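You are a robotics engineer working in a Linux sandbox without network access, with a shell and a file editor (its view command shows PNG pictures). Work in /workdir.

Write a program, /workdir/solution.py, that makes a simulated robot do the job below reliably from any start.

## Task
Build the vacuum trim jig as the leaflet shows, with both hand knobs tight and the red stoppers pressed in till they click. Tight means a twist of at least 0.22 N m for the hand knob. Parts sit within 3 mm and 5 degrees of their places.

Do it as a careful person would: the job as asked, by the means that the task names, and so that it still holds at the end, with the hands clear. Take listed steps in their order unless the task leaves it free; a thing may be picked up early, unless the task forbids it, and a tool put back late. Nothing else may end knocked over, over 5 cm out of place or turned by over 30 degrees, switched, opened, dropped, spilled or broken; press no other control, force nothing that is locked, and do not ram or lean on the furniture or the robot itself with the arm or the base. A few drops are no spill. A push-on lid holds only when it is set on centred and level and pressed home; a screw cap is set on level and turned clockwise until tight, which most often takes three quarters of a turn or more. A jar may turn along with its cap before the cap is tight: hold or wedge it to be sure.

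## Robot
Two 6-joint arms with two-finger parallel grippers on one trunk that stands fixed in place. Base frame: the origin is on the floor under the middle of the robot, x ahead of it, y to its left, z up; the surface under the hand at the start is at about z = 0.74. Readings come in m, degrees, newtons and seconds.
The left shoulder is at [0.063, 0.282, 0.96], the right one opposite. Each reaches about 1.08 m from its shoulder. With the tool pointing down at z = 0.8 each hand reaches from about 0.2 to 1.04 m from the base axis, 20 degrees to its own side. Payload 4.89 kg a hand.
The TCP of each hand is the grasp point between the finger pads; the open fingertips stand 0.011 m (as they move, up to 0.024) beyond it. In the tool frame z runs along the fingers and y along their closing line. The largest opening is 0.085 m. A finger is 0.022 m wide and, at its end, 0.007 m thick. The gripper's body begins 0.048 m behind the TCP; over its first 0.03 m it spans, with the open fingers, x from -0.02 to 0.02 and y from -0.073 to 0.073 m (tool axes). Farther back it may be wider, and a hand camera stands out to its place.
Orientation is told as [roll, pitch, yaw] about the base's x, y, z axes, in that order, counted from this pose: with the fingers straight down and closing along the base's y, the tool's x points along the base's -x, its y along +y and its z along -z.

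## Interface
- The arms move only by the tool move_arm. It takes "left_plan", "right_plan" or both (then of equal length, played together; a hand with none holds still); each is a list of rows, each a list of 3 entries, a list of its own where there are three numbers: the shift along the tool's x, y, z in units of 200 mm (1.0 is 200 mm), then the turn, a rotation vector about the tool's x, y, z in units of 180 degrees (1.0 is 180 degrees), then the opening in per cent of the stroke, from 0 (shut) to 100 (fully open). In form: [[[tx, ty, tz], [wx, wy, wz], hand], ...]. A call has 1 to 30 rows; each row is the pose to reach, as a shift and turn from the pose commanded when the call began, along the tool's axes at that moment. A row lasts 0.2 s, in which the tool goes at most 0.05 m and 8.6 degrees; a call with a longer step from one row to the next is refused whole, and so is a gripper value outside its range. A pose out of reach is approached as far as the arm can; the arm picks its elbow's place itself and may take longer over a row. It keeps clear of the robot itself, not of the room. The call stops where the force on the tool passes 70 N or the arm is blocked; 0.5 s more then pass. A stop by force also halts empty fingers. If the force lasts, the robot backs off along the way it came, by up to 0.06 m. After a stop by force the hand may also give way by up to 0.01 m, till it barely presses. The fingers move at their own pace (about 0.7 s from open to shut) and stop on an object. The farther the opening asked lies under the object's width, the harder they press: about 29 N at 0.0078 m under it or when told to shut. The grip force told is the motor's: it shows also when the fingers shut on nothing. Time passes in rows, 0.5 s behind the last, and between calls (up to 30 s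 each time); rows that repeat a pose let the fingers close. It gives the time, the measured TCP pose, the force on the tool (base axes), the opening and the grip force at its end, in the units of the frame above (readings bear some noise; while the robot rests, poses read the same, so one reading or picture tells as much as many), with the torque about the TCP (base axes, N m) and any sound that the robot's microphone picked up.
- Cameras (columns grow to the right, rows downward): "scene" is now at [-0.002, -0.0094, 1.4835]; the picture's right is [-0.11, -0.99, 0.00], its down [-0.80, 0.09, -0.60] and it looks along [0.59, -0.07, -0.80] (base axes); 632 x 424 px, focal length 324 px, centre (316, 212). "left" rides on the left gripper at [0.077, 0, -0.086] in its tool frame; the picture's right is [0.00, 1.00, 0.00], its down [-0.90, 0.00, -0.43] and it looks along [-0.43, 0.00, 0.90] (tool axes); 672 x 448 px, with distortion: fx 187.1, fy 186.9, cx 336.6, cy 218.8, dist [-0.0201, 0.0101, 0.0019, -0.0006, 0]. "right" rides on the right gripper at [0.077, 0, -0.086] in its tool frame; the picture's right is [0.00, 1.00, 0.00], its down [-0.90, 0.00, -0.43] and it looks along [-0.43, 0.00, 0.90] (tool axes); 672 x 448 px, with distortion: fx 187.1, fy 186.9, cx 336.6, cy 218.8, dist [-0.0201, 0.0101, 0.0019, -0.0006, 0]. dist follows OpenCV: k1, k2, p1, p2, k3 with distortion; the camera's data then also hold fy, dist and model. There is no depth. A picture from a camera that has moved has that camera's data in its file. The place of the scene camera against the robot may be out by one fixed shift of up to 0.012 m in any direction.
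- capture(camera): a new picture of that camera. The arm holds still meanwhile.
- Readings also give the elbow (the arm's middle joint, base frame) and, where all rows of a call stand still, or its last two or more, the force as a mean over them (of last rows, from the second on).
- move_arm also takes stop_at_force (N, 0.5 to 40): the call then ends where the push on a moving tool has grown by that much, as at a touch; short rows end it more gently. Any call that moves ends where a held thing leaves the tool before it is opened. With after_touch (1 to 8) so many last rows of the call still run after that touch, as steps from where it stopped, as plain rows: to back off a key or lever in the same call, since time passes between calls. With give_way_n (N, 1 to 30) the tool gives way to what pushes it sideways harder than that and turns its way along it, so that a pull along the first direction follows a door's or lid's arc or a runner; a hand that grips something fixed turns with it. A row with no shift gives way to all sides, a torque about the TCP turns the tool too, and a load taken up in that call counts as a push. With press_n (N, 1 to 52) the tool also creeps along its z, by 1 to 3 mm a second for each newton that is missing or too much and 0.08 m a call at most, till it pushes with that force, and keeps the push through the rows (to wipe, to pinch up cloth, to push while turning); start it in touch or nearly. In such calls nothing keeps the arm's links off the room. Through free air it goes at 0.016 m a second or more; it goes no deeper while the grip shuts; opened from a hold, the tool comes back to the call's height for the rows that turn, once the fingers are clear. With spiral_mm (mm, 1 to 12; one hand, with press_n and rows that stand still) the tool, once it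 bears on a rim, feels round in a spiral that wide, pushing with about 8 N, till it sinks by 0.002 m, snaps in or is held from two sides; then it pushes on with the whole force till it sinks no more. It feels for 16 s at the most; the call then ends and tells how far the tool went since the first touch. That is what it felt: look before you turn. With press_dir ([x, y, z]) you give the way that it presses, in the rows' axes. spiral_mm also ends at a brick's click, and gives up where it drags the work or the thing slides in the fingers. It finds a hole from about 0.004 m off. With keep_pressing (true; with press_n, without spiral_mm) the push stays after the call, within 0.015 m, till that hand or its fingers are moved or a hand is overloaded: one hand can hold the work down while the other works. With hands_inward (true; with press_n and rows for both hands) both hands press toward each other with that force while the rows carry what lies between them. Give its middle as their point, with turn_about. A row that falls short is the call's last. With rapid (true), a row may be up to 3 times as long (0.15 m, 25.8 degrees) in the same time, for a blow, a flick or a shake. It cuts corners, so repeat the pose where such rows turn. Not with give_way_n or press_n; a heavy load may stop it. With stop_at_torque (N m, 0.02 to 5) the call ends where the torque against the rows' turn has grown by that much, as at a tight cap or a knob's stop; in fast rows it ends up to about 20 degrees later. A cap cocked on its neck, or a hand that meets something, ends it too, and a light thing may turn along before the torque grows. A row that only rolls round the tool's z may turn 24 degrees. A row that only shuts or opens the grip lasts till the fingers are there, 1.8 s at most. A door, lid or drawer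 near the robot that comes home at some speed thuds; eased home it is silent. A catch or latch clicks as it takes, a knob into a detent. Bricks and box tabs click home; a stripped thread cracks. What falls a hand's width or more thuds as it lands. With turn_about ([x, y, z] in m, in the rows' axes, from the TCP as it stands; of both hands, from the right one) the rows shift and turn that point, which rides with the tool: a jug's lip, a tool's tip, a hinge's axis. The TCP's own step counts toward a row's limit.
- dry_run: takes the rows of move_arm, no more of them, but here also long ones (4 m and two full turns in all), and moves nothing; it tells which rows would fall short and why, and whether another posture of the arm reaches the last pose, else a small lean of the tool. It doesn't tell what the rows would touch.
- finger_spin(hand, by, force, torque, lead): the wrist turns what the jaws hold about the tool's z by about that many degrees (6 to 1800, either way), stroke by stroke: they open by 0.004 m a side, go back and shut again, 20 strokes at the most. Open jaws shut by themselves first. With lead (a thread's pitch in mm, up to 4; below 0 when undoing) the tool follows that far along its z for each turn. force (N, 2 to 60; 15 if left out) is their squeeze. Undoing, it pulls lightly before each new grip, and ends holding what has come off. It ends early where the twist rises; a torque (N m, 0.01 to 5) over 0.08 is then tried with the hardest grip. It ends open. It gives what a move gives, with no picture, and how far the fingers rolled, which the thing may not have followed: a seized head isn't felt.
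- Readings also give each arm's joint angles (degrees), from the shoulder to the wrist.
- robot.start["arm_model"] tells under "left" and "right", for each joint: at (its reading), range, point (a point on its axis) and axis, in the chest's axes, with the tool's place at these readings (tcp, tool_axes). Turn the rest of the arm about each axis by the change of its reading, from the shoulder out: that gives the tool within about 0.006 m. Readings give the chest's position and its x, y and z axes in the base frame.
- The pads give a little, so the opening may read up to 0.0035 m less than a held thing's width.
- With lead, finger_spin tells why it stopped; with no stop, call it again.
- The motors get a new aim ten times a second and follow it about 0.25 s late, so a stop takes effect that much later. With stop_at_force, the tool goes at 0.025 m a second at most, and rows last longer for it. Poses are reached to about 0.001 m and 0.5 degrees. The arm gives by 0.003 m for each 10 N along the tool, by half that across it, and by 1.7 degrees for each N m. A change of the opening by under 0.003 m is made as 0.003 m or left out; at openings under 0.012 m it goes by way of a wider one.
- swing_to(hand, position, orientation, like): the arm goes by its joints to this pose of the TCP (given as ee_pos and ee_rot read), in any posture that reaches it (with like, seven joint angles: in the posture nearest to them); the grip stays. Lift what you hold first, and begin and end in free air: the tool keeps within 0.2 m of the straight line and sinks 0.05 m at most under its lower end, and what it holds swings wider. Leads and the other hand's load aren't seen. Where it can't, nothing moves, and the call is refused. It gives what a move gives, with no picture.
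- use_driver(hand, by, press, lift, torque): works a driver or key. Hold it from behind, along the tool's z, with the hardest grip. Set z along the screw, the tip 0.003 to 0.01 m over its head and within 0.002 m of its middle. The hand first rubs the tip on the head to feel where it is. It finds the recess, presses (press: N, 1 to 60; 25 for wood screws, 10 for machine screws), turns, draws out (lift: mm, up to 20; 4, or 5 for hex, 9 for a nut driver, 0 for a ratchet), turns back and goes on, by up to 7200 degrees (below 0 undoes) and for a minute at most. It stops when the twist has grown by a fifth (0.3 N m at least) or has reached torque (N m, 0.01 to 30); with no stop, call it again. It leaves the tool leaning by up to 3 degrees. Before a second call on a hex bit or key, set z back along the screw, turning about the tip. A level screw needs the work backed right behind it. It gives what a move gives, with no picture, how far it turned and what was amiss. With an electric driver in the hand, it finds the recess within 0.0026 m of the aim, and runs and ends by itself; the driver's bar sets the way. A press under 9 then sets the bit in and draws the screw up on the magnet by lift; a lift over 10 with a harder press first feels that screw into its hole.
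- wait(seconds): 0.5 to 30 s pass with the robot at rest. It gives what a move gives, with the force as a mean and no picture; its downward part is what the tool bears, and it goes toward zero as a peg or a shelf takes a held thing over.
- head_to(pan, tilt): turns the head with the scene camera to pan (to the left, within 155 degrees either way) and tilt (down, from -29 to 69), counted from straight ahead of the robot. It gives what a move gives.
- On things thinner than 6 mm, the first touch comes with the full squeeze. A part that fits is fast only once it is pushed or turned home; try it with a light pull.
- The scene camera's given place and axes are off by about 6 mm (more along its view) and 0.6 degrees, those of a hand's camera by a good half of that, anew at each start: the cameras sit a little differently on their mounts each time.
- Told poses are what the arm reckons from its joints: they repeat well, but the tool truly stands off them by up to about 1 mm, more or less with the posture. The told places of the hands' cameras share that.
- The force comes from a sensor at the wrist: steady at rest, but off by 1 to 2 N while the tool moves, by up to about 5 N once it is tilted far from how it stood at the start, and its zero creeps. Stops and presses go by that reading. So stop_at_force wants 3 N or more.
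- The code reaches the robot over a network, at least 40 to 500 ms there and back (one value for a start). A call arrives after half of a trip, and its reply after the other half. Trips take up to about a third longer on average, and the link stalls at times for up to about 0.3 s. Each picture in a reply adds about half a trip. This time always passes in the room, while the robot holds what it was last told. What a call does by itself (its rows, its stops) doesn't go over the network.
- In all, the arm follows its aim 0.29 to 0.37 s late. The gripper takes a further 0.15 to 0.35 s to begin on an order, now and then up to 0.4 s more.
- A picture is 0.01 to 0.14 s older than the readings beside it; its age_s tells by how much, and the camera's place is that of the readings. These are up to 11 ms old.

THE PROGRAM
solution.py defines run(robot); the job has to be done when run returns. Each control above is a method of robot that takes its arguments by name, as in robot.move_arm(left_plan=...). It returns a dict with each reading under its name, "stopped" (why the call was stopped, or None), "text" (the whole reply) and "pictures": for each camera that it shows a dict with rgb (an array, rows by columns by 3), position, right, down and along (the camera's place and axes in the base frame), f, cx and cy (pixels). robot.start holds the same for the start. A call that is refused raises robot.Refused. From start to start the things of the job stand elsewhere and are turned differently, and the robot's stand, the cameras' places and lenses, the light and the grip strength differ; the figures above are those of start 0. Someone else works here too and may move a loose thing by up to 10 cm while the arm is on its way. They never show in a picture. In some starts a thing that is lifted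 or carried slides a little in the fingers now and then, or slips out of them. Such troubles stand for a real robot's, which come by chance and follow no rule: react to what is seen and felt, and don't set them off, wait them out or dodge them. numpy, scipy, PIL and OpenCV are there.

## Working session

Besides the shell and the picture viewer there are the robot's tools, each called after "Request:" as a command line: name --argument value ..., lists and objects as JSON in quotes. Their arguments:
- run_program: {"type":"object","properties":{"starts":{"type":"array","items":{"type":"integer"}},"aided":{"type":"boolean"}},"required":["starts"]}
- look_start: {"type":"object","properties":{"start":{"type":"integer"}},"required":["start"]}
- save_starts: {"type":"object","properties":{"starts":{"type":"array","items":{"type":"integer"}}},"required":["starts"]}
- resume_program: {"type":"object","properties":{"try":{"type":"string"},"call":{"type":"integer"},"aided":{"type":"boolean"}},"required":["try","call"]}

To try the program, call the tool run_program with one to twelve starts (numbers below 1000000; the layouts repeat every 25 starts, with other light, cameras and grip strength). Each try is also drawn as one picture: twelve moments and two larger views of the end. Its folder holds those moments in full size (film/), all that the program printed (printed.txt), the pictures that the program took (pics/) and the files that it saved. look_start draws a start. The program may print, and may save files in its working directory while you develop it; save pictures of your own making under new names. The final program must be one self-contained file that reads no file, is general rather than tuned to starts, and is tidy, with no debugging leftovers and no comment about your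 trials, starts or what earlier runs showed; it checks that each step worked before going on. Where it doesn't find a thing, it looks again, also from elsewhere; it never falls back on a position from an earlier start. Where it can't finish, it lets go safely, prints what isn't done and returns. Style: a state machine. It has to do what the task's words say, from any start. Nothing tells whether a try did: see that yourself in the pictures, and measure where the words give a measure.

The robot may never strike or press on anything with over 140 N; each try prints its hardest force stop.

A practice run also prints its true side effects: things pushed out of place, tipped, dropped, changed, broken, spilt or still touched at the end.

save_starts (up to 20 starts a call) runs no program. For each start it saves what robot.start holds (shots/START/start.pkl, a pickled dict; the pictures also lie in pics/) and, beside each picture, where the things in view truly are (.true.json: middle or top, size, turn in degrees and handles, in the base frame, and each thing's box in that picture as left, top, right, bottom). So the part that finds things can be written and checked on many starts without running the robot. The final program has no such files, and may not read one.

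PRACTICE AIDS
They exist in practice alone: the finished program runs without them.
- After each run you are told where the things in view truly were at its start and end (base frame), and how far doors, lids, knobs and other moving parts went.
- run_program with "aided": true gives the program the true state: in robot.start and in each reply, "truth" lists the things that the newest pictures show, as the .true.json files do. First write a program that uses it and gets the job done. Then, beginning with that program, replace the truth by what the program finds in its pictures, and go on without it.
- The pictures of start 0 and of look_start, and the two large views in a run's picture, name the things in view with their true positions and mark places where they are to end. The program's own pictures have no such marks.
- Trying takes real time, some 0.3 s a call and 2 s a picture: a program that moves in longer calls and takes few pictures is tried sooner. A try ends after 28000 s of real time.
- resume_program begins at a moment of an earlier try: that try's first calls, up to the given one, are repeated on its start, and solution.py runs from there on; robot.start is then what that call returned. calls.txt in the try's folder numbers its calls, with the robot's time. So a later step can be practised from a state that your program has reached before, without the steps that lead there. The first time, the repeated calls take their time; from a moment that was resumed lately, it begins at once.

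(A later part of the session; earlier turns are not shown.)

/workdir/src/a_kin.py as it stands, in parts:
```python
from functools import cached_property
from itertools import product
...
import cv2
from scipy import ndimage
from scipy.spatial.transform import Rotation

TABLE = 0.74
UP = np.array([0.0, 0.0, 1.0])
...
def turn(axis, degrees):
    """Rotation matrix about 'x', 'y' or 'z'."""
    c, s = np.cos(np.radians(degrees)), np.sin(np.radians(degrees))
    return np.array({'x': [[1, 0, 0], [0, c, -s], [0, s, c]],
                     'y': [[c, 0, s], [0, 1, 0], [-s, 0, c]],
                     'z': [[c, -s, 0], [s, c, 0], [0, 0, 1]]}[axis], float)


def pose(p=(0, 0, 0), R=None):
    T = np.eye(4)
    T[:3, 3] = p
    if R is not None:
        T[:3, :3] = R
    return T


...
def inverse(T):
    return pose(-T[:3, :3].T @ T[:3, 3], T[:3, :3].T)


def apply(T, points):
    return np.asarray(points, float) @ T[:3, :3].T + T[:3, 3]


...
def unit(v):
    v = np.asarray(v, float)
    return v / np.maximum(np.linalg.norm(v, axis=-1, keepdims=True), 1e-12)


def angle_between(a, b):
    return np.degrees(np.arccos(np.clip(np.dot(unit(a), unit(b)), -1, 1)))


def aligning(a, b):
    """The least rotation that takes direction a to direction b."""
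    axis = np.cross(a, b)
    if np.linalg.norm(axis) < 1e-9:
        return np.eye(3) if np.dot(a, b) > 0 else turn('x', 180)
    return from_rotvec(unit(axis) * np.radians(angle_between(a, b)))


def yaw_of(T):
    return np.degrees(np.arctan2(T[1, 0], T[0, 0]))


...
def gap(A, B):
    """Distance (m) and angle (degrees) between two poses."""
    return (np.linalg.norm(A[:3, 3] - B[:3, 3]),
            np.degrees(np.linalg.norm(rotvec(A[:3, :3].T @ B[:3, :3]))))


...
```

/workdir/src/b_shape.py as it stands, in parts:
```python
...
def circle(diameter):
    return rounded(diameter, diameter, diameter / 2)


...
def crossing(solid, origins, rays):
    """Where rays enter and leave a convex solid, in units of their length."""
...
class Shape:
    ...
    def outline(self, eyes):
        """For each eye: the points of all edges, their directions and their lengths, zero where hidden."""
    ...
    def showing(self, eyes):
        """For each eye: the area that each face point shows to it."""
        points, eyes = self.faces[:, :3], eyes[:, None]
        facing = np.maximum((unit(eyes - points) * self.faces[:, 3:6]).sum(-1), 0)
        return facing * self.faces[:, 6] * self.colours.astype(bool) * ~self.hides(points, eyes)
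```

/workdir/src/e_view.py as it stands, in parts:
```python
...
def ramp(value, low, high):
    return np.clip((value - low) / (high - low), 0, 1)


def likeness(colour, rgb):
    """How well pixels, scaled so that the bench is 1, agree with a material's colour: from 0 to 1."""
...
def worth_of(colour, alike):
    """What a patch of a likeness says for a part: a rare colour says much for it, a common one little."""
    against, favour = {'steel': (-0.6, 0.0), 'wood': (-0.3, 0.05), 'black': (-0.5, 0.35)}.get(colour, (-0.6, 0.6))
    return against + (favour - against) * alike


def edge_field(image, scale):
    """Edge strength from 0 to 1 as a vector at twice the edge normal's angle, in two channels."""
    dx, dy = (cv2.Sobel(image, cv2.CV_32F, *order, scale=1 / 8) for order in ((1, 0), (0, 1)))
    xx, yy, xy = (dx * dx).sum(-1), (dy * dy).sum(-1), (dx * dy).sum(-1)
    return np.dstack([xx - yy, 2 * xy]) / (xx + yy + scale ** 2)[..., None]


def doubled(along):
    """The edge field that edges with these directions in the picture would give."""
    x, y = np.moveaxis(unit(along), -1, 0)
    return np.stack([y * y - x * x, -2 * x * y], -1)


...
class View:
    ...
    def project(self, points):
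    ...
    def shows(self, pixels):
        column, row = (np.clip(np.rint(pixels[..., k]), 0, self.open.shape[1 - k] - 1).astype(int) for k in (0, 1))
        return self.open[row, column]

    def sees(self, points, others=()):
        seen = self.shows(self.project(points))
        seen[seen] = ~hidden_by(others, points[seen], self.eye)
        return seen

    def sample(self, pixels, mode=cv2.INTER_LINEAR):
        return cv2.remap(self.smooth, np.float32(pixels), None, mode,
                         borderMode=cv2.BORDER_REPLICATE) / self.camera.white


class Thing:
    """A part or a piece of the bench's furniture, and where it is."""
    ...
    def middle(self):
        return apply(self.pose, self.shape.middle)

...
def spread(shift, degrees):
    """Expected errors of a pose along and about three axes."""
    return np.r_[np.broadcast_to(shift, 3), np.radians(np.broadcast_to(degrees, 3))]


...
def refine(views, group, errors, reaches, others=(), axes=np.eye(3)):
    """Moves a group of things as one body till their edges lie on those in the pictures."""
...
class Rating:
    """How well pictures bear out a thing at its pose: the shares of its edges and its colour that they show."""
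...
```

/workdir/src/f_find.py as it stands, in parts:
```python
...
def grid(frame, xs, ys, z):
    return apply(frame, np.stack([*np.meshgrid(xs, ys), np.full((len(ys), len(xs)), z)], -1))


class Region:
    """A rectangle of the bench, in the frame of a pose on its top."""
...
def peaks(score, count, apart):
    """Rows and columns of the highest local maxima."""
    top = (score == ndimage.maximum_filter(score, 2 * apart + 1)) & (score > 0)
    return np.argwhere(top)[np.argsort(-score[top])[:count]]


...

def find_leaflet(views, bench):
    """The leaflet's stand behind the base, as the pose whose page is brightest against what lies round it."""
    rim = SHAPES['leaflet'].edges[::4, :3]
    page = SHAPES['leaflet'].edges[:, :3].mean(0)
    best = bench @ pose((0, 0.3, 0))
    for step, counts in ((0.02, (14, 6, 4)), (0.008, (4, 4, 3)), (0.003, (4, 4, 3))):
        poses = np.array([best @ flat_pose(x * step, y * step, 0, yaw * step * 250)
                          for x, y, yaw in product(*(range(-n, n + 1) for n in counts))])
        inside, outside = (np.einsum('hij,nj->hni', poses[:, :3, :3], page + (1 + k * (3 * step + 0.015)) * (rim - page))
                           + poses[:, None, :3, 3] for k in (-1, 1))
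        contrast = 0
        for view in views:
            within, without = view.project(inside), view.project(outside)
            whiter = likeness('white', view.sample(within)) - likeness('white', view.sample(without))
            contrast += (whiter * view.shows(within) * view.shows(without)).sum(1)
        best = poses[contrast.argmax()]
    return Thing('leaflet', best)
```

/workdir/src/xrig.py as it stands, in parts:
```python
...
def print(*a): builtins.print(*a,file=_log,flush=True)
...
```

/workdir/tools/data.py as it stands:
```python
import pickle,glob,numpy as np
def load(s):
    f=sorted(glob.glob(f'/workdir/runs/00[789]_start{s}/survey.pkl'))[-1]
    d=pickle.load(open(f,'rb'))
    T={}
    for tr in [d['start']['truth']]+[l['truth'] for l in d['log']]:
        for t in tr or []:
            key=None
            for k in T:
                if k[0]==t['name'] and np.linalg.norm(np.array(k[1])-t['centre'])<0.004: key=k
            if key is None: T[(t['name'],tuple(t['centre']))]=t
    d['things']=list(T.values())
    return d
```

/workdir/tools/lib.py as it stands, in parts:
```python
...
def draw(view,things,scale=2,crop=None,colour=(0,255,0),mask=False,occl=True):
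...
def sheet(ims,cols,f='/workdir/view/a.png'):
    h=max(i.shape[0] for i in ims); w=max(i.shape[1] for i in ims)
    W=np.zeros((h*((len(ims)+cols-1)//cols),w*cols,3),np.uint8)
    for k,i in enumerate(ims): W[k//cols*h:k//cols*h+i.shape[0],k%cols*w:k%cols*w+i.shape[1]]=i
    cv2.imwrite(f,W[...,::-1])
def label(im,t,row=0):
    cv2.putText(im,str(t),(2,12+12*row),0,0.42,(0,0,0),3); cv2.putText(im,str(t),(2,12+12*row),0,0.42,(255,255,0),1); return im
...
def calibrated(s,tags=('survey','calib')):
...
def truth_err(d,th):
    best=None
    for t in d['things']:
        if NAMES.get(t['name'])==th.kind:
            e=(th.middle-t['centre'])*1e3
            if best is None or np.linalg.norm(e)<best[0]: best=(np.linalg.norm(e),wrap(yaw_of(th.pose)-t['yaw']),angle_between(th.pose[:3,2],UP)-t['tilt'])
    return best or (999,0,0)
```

View /workdir/view/lf0.png

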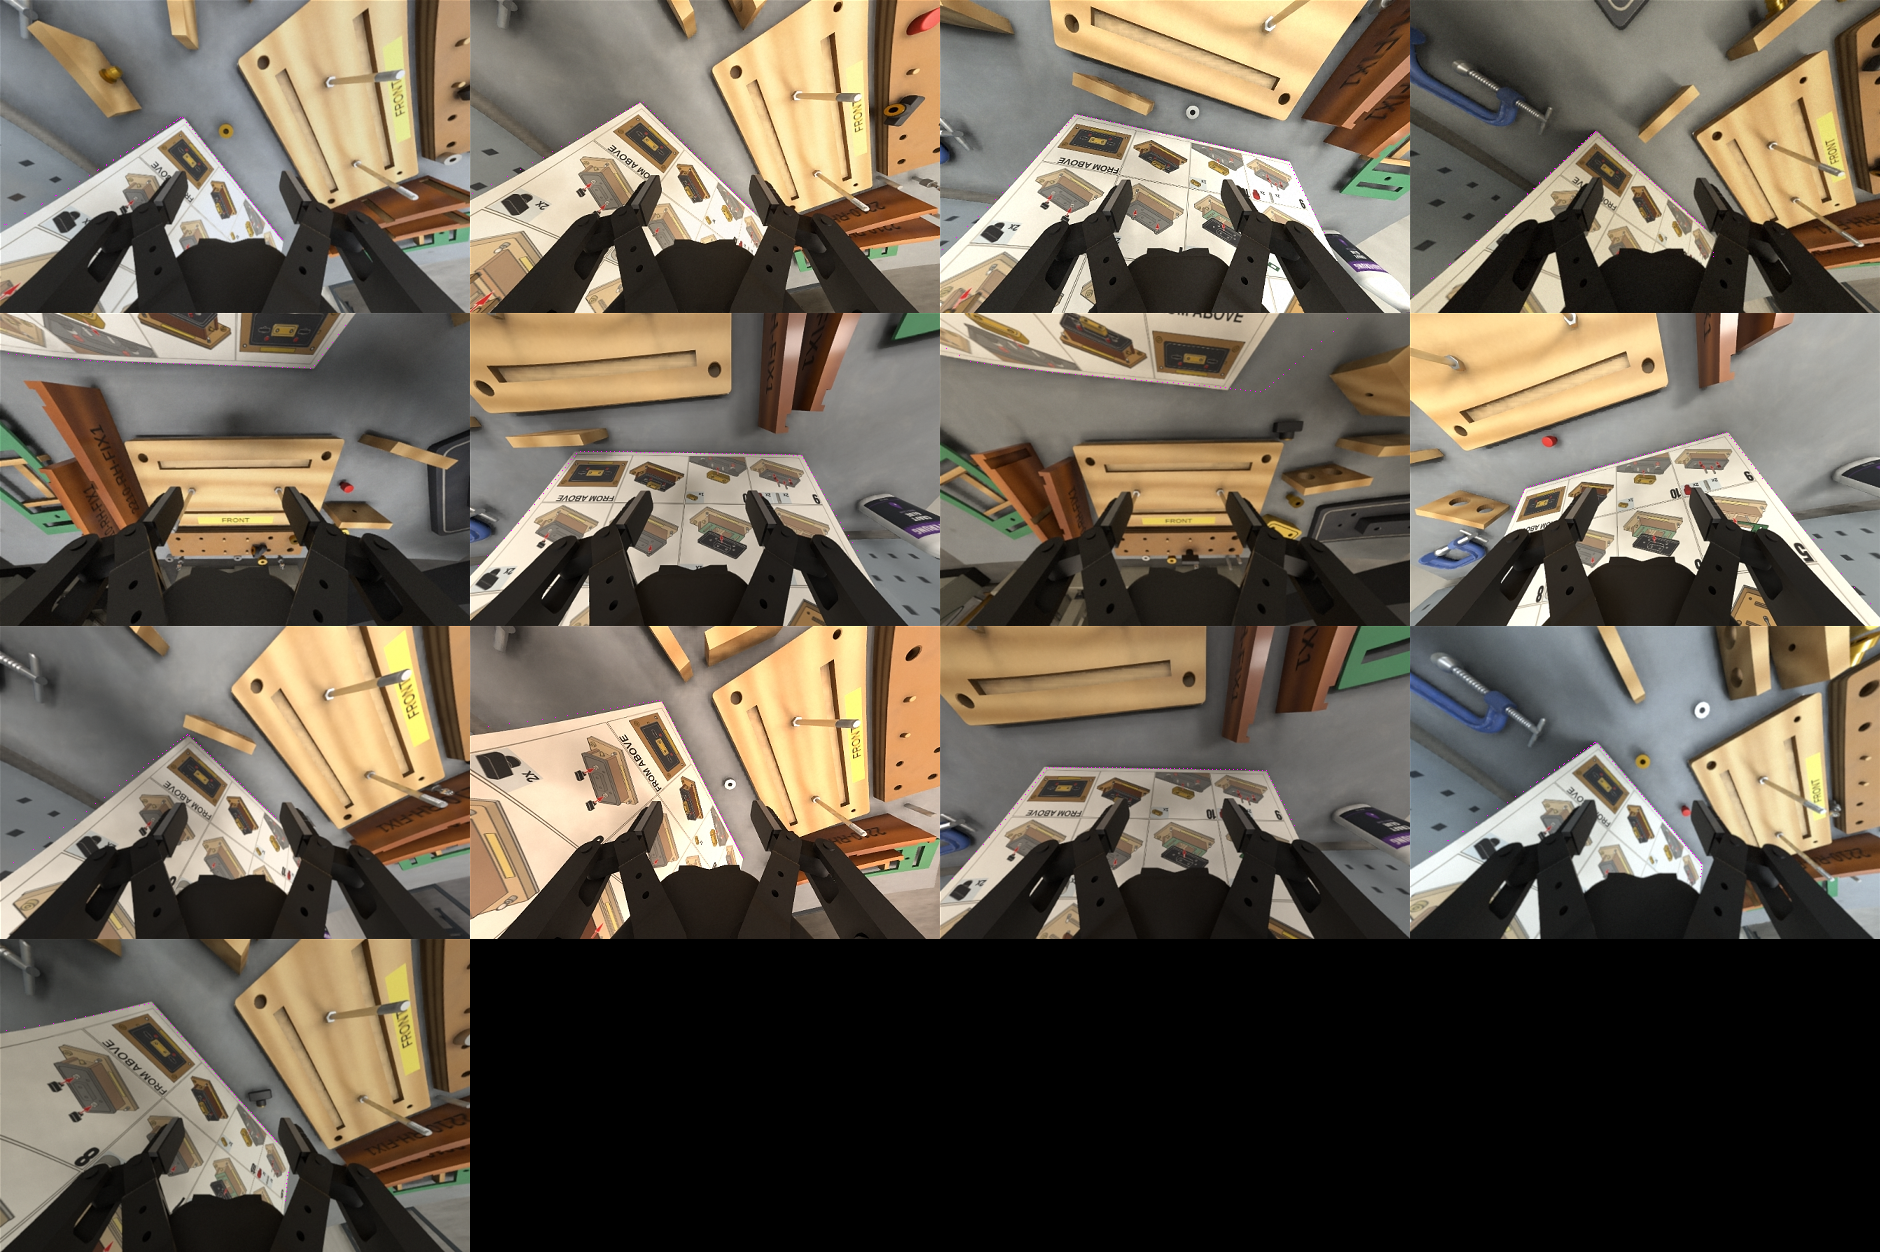

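```bash
cd /workdir; python - <<'E'
s=open('src/a_kin.py').read()
s=s.replace("from scipy import ndimage\n","from scipy import ndimage, sparse\nfrom scipy.optimize import linear_sum_assignment\n")
open('src/a_kin.py','w').write(s)
s=open('src/f_find.py').read()
s=s.replace("def find_leaflet(views, bench):","def find_leaflet(view, bench):")
s=s.replace('''        contrast = 0
        for view in views:
            within, without = view.project(inside), view.project(outside)
            whiter = likeness('white', view.sample(within)) - likeness('white', view.sample(without))
            contrast += (whiter * view.shows(within) * view.shows(without)).sum(1)
        best = poses[contrast.argmax()]
''','''        within, without = view.project(inside), view.project(outside)
        whiter = likeness('white', view.sample(within)) - likeness('white', view.sample(without))
        best = poses[(whiter * view.shows(within) * view.shows(without)).sum(1).argmax()]
''')
open('src/f_find.py','w').write(s)
E
cat > src/g_small.py <<'E'


# ---------------------------------------------------------------- finding small parts

RESTING_TILTS = {'ball': (0, 92), 'bushing': (0, 77, 180), 'stopper': (0, 69, 180), 'dowel': (0, 90),
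                 'ring': (0, 90), 'knob': (0, 102, 180)}
SMALL = tuple(RESTING_TILTS)
TWO_ENDED = ('dowel', 'ring')


def novelty(view, known):
    """Where a picture shows edges of many directions that no known thing accounts for."""
    explained = (~view.open).astype(np.uint8)
    for thing in known:
        points, _, length = (a[0] for a in thing.shape.outline(apply(inverse(thing.pose), view.eye)[None]))
        points = apply(thing.pose, points[length > 0])
        points = points[view.sees(points, [t for t in known if t is not thing])]
        for pixel in np.rint(view.project(points)).astype(int).tolist():
            cv2.circle(explained, pixel, 3, 1, -1)
    field = edge_field(cv2.GaussianBlur(view.smooth, (0, 0), 0.6) / view.camera.white, 0.07) * (explained == 0)[..., None]
    strength = cv2.GaussianBlur(np.linalg.norm(field, axis=2), (0, 0), 5)
    return strength - 0.8 * np.linalg.norm(cv2.GaussianBlur(field, (0, 0), 5), axis=2)


def loose_spots(views, known, region, levels, count):
    """Points in space where all views agree that something unknown lies."""
    pitch = 0.004
    points = np.array([region.points(pitch, level) for level in levels])
    total, weights = np.zeros(points.shape[:3]), np.zeros(points.shape[:3])
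    for view in views:
        seen = np.linalg.norm(points - view.eye, axis=-1) < 0.33
        seen[seen] = view.sees(points[seen], known)
        column, row = np.rint(view.project(points[seen])).astype(int).T
        weight = np.linalg.norm(points[seen] - view.eye, axis=1) ** -3
        total[seen] += weight * np.log(novelty(view, known)[row, column] + 0.02)
        weights[seen] += weight
    score = np.exp((total + 15 * np.log(0.02)) / (weights + 15)) - 0.04
    return [points[score[:, row, column].argmax(), row, column] for row, column in peaks(score.max(0), count, 3)]


@cache
def attitudes(kind):
    """Rotations that cover all ways in which a small part can lie."""
    count, spins = (200, range(0, 180, 15)) if kind == 'knob' else (420, [0])
    heights, bearings = 1 - 2 * np.arange(count) / (count - 1), np.arange(count) * 137.508
    return np.array([turn('z', bearing) @ turn('x', np.degrees(np.arccos(height))) @ turn('z', spin)
                     for height, bearing in zip(heights, bearings) for spin in spins
                     if height > -0.01 or kind not in TWO_ENDED])


class Patch:
    """The part of a view round a point, as a camera aimed at that point would show it, at 1 mm a pixel."""

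    BODY, SHIFT = 30, 18

    def __init__(self, view, centre, others):
        self.sight = centre - view.eye
        self.distance = np.linalg.norm(self.sight)
        self.axes = aligning(UP, unit(self.sight))
        self.zoom = view.focal[0] / self.distance * MM / 3
        steps = np.arange(-self.BODY - self.SHIFT, self.BODY + self.SHIFT + 1) * MM
        points = grid(pose(centre, self.axes), steps, steps, 0)
        self.image = view.sample(view.project(points))
        nearer = points + (view.eye - points) * 0.02 / self.distance
        self.seen = view.sees(nearer.reshape(-1, 3), [t for t in others if t.kind in SMALL or t.middle[2] > centre[2]])
        self.seen = self.seen.reshape(points.shape[:2])

    def amount(self, colour):
        """The area in square mm that has this colour, near the middle."""
        core = slice(self.SHIFT + 10, -self.SHIFT - 10)
        return (likeness(colour, self.image) * self.seen)[core, core].sum()

    def cells(self, offsets):
        local = offsets @ self.axes
        xy = local[..., :2] * self.distance / (self.distance + local[..., 2:])
        column, row = np.moveaxis(np.clip(np.rint(xy / MM), -self.BODY, self.BODY).astype(int) + self.BODY, -1, 0)
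        return row * (2 * self.BODY + 1) + column

    def scores(self, shape, rotations, offsets):
        """The evidence for a shape in each of the rotations, with its middle at each of the offsets."""
        side = 2 * self.BODY + 1
        colours = sorted(set(shape.colours) - {None})
        layers = np.dstack([edge_field(self.image, 0.04), np.ones(self.seen.shape)]
                           + [worth_of(c, likeness(c, self.image)) for c in colours]) * self.seen[..., None]
        layers = cv2.GaussianBlur(np.float32(layers), (0, 0), 0.8)
        windows = np.lib.stride_tricks.sliding_window_view(layers, (side, side), (0, 1))[::2, ::2]
        eyes = shape.middle - self.sight @ rotations
        points, along, length = shape.outline(eyes)
        along = (along @ rotations.transpose(0, 2, 1) @ self.axes)[..., :2]
        length = length * np.linalg.norm(along, axis=-1) / MM * self.zoom
        edge_cells = self.cells((points - shape.middle) @ rotations.transpose(0, 2, 1))
        face_cells = self.cells((shape.faces[:, :3] - shape.middle) @ rotations.transpose(0, 2, 1))
        face_layer = 3 + np.array([colours.index(c) if c else 0 for c in shape.colours])
        direction = doubled(along)
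        values = np.c_[length * direction[..., 0], length * direction[..., 1], -0.2 * length,
                       shape.showing(eyes) / MM ** 2 * self.zoom ** 2]
        cells = np.c_[edge_cells, edge_cells + side ** 2, edge_cells + 2 * side ** 2, face_cells + face_layer * side ** 2]
        used = values != 0
        templates = sparse.csr_matrix((np.float32(values[used]), cells[used], np.r_[0, np.cumsum(used.sum(1))]),
                                      (len(rotations), layers.shape[2] * side ** 2))
        scores = templates @ np.ascontiguousarray(windows.reshape(len(windows) ** 2, -1).T)
        shifts = np.clip(np.rint((offsets @ self.axes)[:, :2] / MM / 2 + self.SHIFT / 2), 0, self.SHIFT).astype(int)
        return scores[:, shifts[:, 1] * (self.SHIFT + 1) + shifts[:, 0]]


def views_of(views, point, count, others):
    """The nearest views that see a point, from sides as different as may be."""
    around = point + np.r_[np.eye(3), -np.eye(3)[:2]] * 0.008
    worth = {view: view.sees(around, others).mean() ** 2 / np.linalg.norm(point - view.eye) ** 2 for view in views}
    chosen = []
    while len(chosen) < count and worth and max(worth.values()) > 0:
        best = max(worth, key=worth.get)
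        chosen.append(best)
        worth = {view: value * ramp(angle_between(view.eye - point, best.eye - point), -5, 25)
                 for view, value in worth.items() if view is not best}
    return chosen


def top_of(things, points):
    """The height of the highest of the things, or of the bench, at these points."""
    top = np.full(len(points), TABLE)
    for thing in things:
        near = np.flatnonzero(np.linalg.norm((points - thing.middle)[:, :2], axis=1) < thing.shape.radius)
        back = inverse(thing.pose)
        above = apply(back, np.c_[points[near, :2], np.full(len(near), 2.0)])
        for solid in thing.shape.solids if len(near) else ():
            enter, leave = crossing(solid, above, -back[:3, 2])
            top[near] = np.maximum(top[near], np.where(enter < leave, 2.0003 - enter, 0))
    return top


def settled(views, thing, others):
    """Refines a small part; where it lies about as such parts come to rest, it is taken to lie just so."""
    refine(views, [thing], FREE, NEAR, others)
    free = Rating(views, thing, others)
    R = thing.pose[:3, :3]
    for tilt in RESTING_TILTS[thing.kind] + (180,) * (thing.kind in TWO_ENDED):
        bearing = np.degrees(np.arctan2(R[1, 2], R[0, 2])) + 90 if 0 < tilt < 180 else yaw_of(R)
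        rest = turn('z', bearing) @ turn('x', tilt)
        if thing.kind == 'knob' and R[:, 0] @ rest[:, 0] < 0:
            rest = rest @ turn('z', 180)
        off = gap(pose(R=R), pose(R=rest))[1] if thing.kind == 'knob' else angle_between(R[:, 2], rest[:, 2])
        if off < (25 if tilt % 180 == 0 else 12):
            resting = Thing(thing.kind, pose(thing.middle - rest @ thing.shape.middle, rest))
            refine(views, [resting], spread(0.005, (0.001, 0.001, 10)), NEAR, others)
            rating = Rating(views, resting, others)
            if rating.evidence > free.evidence - 0.045 * free.length:
                return rating, resting
    return free, thing


def identify(views, spot, kinds, others):
    """Rated guesses at the small part near a spot, the best for each of the kinds that its colour allows."""
    views = views_of(views, spot, 4, others)
    patches = [Patch(view, spot, others) for view in views]
    if len(patches) < 2:
        return []
    steps = np.arange(-10, 11, 2) * MM
    offsets = np.array(list(product(steps, steps, np.arange(-22, 13, 2) * MM)))
    ground = top_of(others, grid(pose(spot), 3 * steps, 3 * steps, 0).reshape(-1, 3)).max()
    guesses = []
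    for kind in kinds:
        shape, rotations = SHAPES[kind], attitudes(kind)
        colour, least = {'stopper': ('red', 60), 'bushing': ('brass', 80), 'knob': ('black', 150)}.get(kind, ('steel', 60))
        if np.mean([patch.amount(colour) for patch in patches]) < least:
            continue
        scores = sum(patch.scores(shape, rotations, offsets) for patch in patches)
        foot = (rotations[:, 2] @ (shape.corners - shape.middle).T).min(1)[:, None] + spot[2] + offsets[:, 2]
        scores[(foot < TABLE - 0.003) | (foot > ground + 0.004)] = -np.inf
        best, place = scores.max(1), scores.argmax(1)
        tries = []
        for _ in range(4 if kind == 'knob' else 2):
            k = best.argmax()
            R = rotations[k]
            tries.append(settled(views, Thing(kind, pose(spot + offsets[place[k]] - R @ shape.middle, R)), others))
            alike = rotations[:, :, 2] @ R[:, 2] > 0.9
            best[alike & (np.abs(rotations[:, :, 0] @ R[:, 0]) > 0.9) if kind == 'knob' else alike] = -np.inf
        guesses.append(max(tries, key=lambda guess: guess[0].evidence))
    return sorted(guesses, key=lambda guess: -guess[0].evidence)
E
sed -i 's/^from functools import cached_property/from functools import cache, cached_property/' src/a_kin.py
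cat > tools/t_small.py <<'E'
from lib import *
for s in map(int,sys.argv[1:]):
    d=calibrated(s); t0=time.time(); V=d['views']; reg=Region(d['bench'],(-0.55,0.55),(-0.31,0.3))
    known=[Thing(*k) for k in pickle.load(open(f'/workdir/view/big{s}.pkl','rb'))]
    spots=loose_spots(V,known,reg,(0.008,0.02,0.032),24); t1=time.time(); ims=[]
    for i,P in enumerate(spots):
        G=identify(V,P,SMALL,known)
        vs=views_of(V,P,2,known)
        txt=' | '.join('%s e%.0f %.2f %.2f'%(th.kind,r.evidence,r.edges,r.colour) for r,th in G[:3])
        print(s,i,(apply(inverse(d['bench']),P)*1e3).round(),txt,('err %.1f tilt %.0f (%.0f)'%(truth_err(d,G[0][1])[0],angle_between(G[0][1].pose[:3,2],UP),truth_err(d,G[0][1])[2])) if G else '')
        for v in vs:
            uv=v.project(P); ims.append(label(draw(v,[G[0][1]] if G else [],3,(uv[0]-25,uv[1]-25,uv[0]+25,uv[1]+25),colour=(255,0,255)),f'{i} {G[0][1].kind if G else ""}'))
    print('time %.1f %.1f'%(t1-t0,time.time()-t1)); sheet(ims,12)
E
export OMP_NUM_THREADS=1 OPENBLAS_NUM_THREADS=1; python tools/t_small.py 10
```

```text
10 0 [-18. -78.  32.] bushing e80 0.31 0.94 | ball e-17 0.35 0.00 | ring e-36 0.37 0.15 err 250.4 tilt 110 (110)
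10 1 [ 190. -130.   32.] knob e224 0.65 0.88 | bushing e-10 0.34 0.37 | ball e-18 0.46 0.20 err 339.5 tilt 180 (78)
10 2 [-206. -222.   20.] ring e108 0.86 1.00 | dowel e-16 0.19 1.00 | ball e-23 0.21 0.96 err 0.6 tilt 0 (0)
10 3 [  74. -238.    8.] ring e102 0.87 1.00 | dowel e-12 0.22 0.97 | ball e-13 0.23 0.98 err 0.7 tilt 0 (0)
10 4 [262.  14.  20.] bushing e167 0.82 0.90 | dowel e-19 0.15 0.89 | ring e-20 0.28 0.61 err 0.6 tilt 0 (0)
10 5 [210.  34.  20.] bushing e170 0.79 0.91 | dowel e-17 0.18 0.93 | ring e-26 0.25 0.58 err 0.2 tilt 0 (0)
10 6 [-342.  -86.   32.] dowel e29 0.62 1.00 | ring e-5 0.26 1.00 | ball e-7 0.26 1.00 err 0.6 tilt 0 (0)
10 7 [ 10. 186.  32.] dowel e24 0.67 1.00 | ring e17 0.41 1.00 | knob e2 0.31 0.60 err 434.8 tilt 90 (90)
10 8 [-30. 194.  32.] dowel e24 0.68 1.00 | ring e15 0.48 1.00 | knob e-8 0.32 0.48 err 423.4 tilt 90 (90)
10 9 [ 194. -246.    8.] stopper e110 0.79 0.97 | ring e-7 0.25 1.00 | dowel e-13 0.18 0.99 err 999.0 tilt 0 (0)
10 10 [-210.  210.   32.] ring e19 0.45 1.00 | dowel e2 0.32 1.00 | ball e-5 0.27 0.98 err 417.4 tilt 71 (71)
10 11 [-142. -106.   20.] knob e22 0.33 0.64 | ring e17 0.40 0.99 | ball e7 0.36 0.92 err 139.9 tilt 50 (-52)
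10 12 [-102.  190.   20.] ring e22 0.53 1.00 | dowel e9 0.41 1.00 | ball e1 0.31 1.00 err 421.4 tilt 69 (69)
10 13 [ 198. -214.   32.] dowel e41 0.62 1.00 | ring e16 0.39 1.00 | ball e-20 0.21 1.00 err 0.9 tilt 0 (0)
10 14 [-134. -258.    8.] knob e172 0.61 0.91 | ring e8 0.36 0.96 | dowel e-7 0.26 0.94 err 1.3 tilt 102 (-0)
10 15 [ 86. 182.  32.] knob e40 0.37 0.79 | ring e26 0.55 0.99 | dowel e24 0.53 1.00 err 487.9 tilt 59 (-43)
10 16 [ 130. -106.   20.] ball e27 0.48 0.90 | ring e19 0.43 0.99 | knob e11 0.36 0.53 err 0.3 tilt 34 (0)
10 17 [  10. -230.   20.] stopper e94 0.74 0.96 | ring e17 0.49 0.74 | dowel e11 0.41 0.90 err 999.0 tilt 0 (0)
10 18 [-294.  222.   32.] dowel e22 0.62 1.00 | ring e13 0.59 1.00 | ball e-5 0.22 1.00 err 305.1 tilt 32 (32)
10 19 [-142.  206.   32.] knob e22 0.57 0.41 | dowel e19 0.69 0.93 | ring e14 0.59 0.96 err 470.9 tilt 150 (48)
10 20 [358. 266.  20.] knob e12 0.38 0.56 | ring e10 0.41 0.97 | dowel e8 0.42 0.97 err 719.6 tilt 37 (-65)
10 21 [-122. -306.   32.] ring e3 0.33 1.00 | dowel e-4 0.26 1.00 | ball e-9 0.23 1.00 err 123.8 tilt 31 (31)
10 22 [ 378. -310.   32.] ring e-7 0.26 0.92 | dowel e-11 0.21 0.82 | ball e-23 0.17 0.89 err 305.3 tilt 34 (34)
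10 23 [-110. -234.    8.] knob e50 0.37 0.68 | dowel e12 0.39 0.95 | ring e-3 0.30 0.92 err 11.8 tilt 73 (-29)
time 1.4 59.4
```

View /workdir/view/a.png

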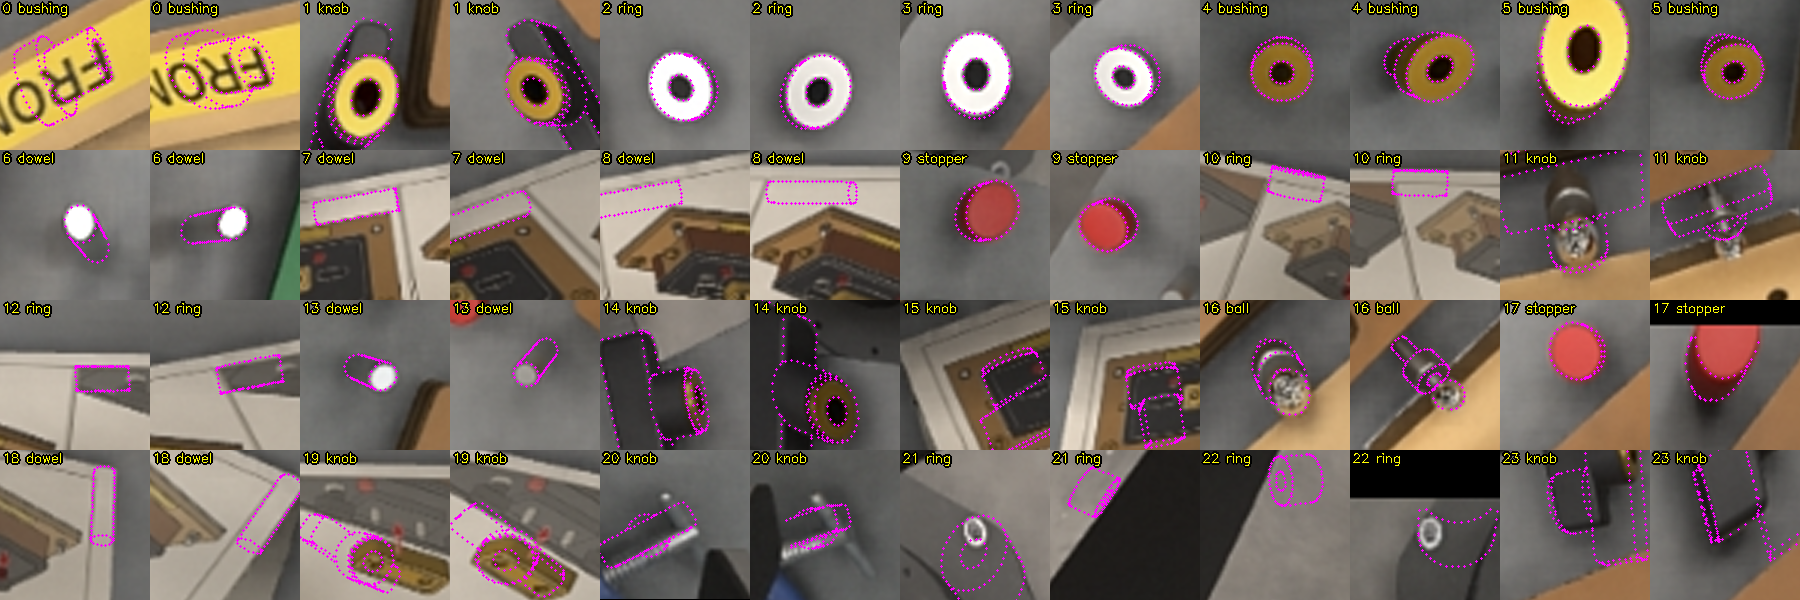

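```bash
cd /workdir; ls; ls src tools runs view | head -150; wc -l src/*.py
```

```text
pics
runs
shots
solution.py
src
start0
tools
view
runs:
002_start1
004_start10
005_start10
006_start3
007_start0
007_start16
008_start1
008_start10
008_start11
008_start12
008_start2
008_start3
008_start4
008_start5
008_start6
008_start7
008_start8
008_start9
009_start13
009_start14
009_start15
009_start17
009_start18
009_start19
009_start20
009_start21
009_start22
009_start23
009_start24
010_start10

src:
a_kin.py
b_shape.py
c_parts.py
d_hand.py
e_view.py
f_find.py
g_small.py
x1.py
x2.py
x3.py
xlib.py
xrig.py

tools:
cal0.py
calall.py
col0.py
col1.py
crops0.py
data.py
dim_base.py
dim_parts.py
dims.py
geo.py
leaf.py
lib.py
mont.py
odd.py
ortho0.py
survey.py
t_base.py
t_big.py
t_small.py

view:
a.png
b.png
big0.pkl
big1.pkl
big10.pkl
big11.pkl
big12.pkl
big13.pkl
big14.pkl
big15.pkl
big16.pkl
big17.pkl
big18.pkl
big19.pkl
big2.pkl
big20.pkl
big21.pkl
big22.pkl
big23.pkl
big24.pkl
big3.pkl
big4.pkl
big5.pkl
big6.pkl
big7.pkl
big8.pkl
big9.pkl
c.png
col.pkl
leaf0.png
leaf1.png
leaf10.png
leaf11.png
leaf12.png
leaf13.png
leaf14.png
leaf15.png
leaf16.png
leaf17.png
leaf18.png
leaf19.png
leaf2.png
leaf20.png
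leaf21.png
leaf22.png
leaf23.png
leaf24.png
leaf3.png
leaf4.png
leaf5.png
leaf6.png
leaf7.png
leaf8.png
leaf9.png
lf0.png
lf1.png
mounts.pkl
sc0.png
sc12.png
sc18.png
sc6.png
survey.txt
truth.json
  136 src/a_kin.py
  166 src/b_shape.py
  149 src/c_parts.py
   31 src/d_hand.py
  285 src/e_view.py
  100 src/f_find.py
  179 src/g_small.py
   33 src/x1.py
   86 src/x2.py
   30 src/x3.py
   29 src/xlib.py
   39 src/xrig.py
 1263 total
```

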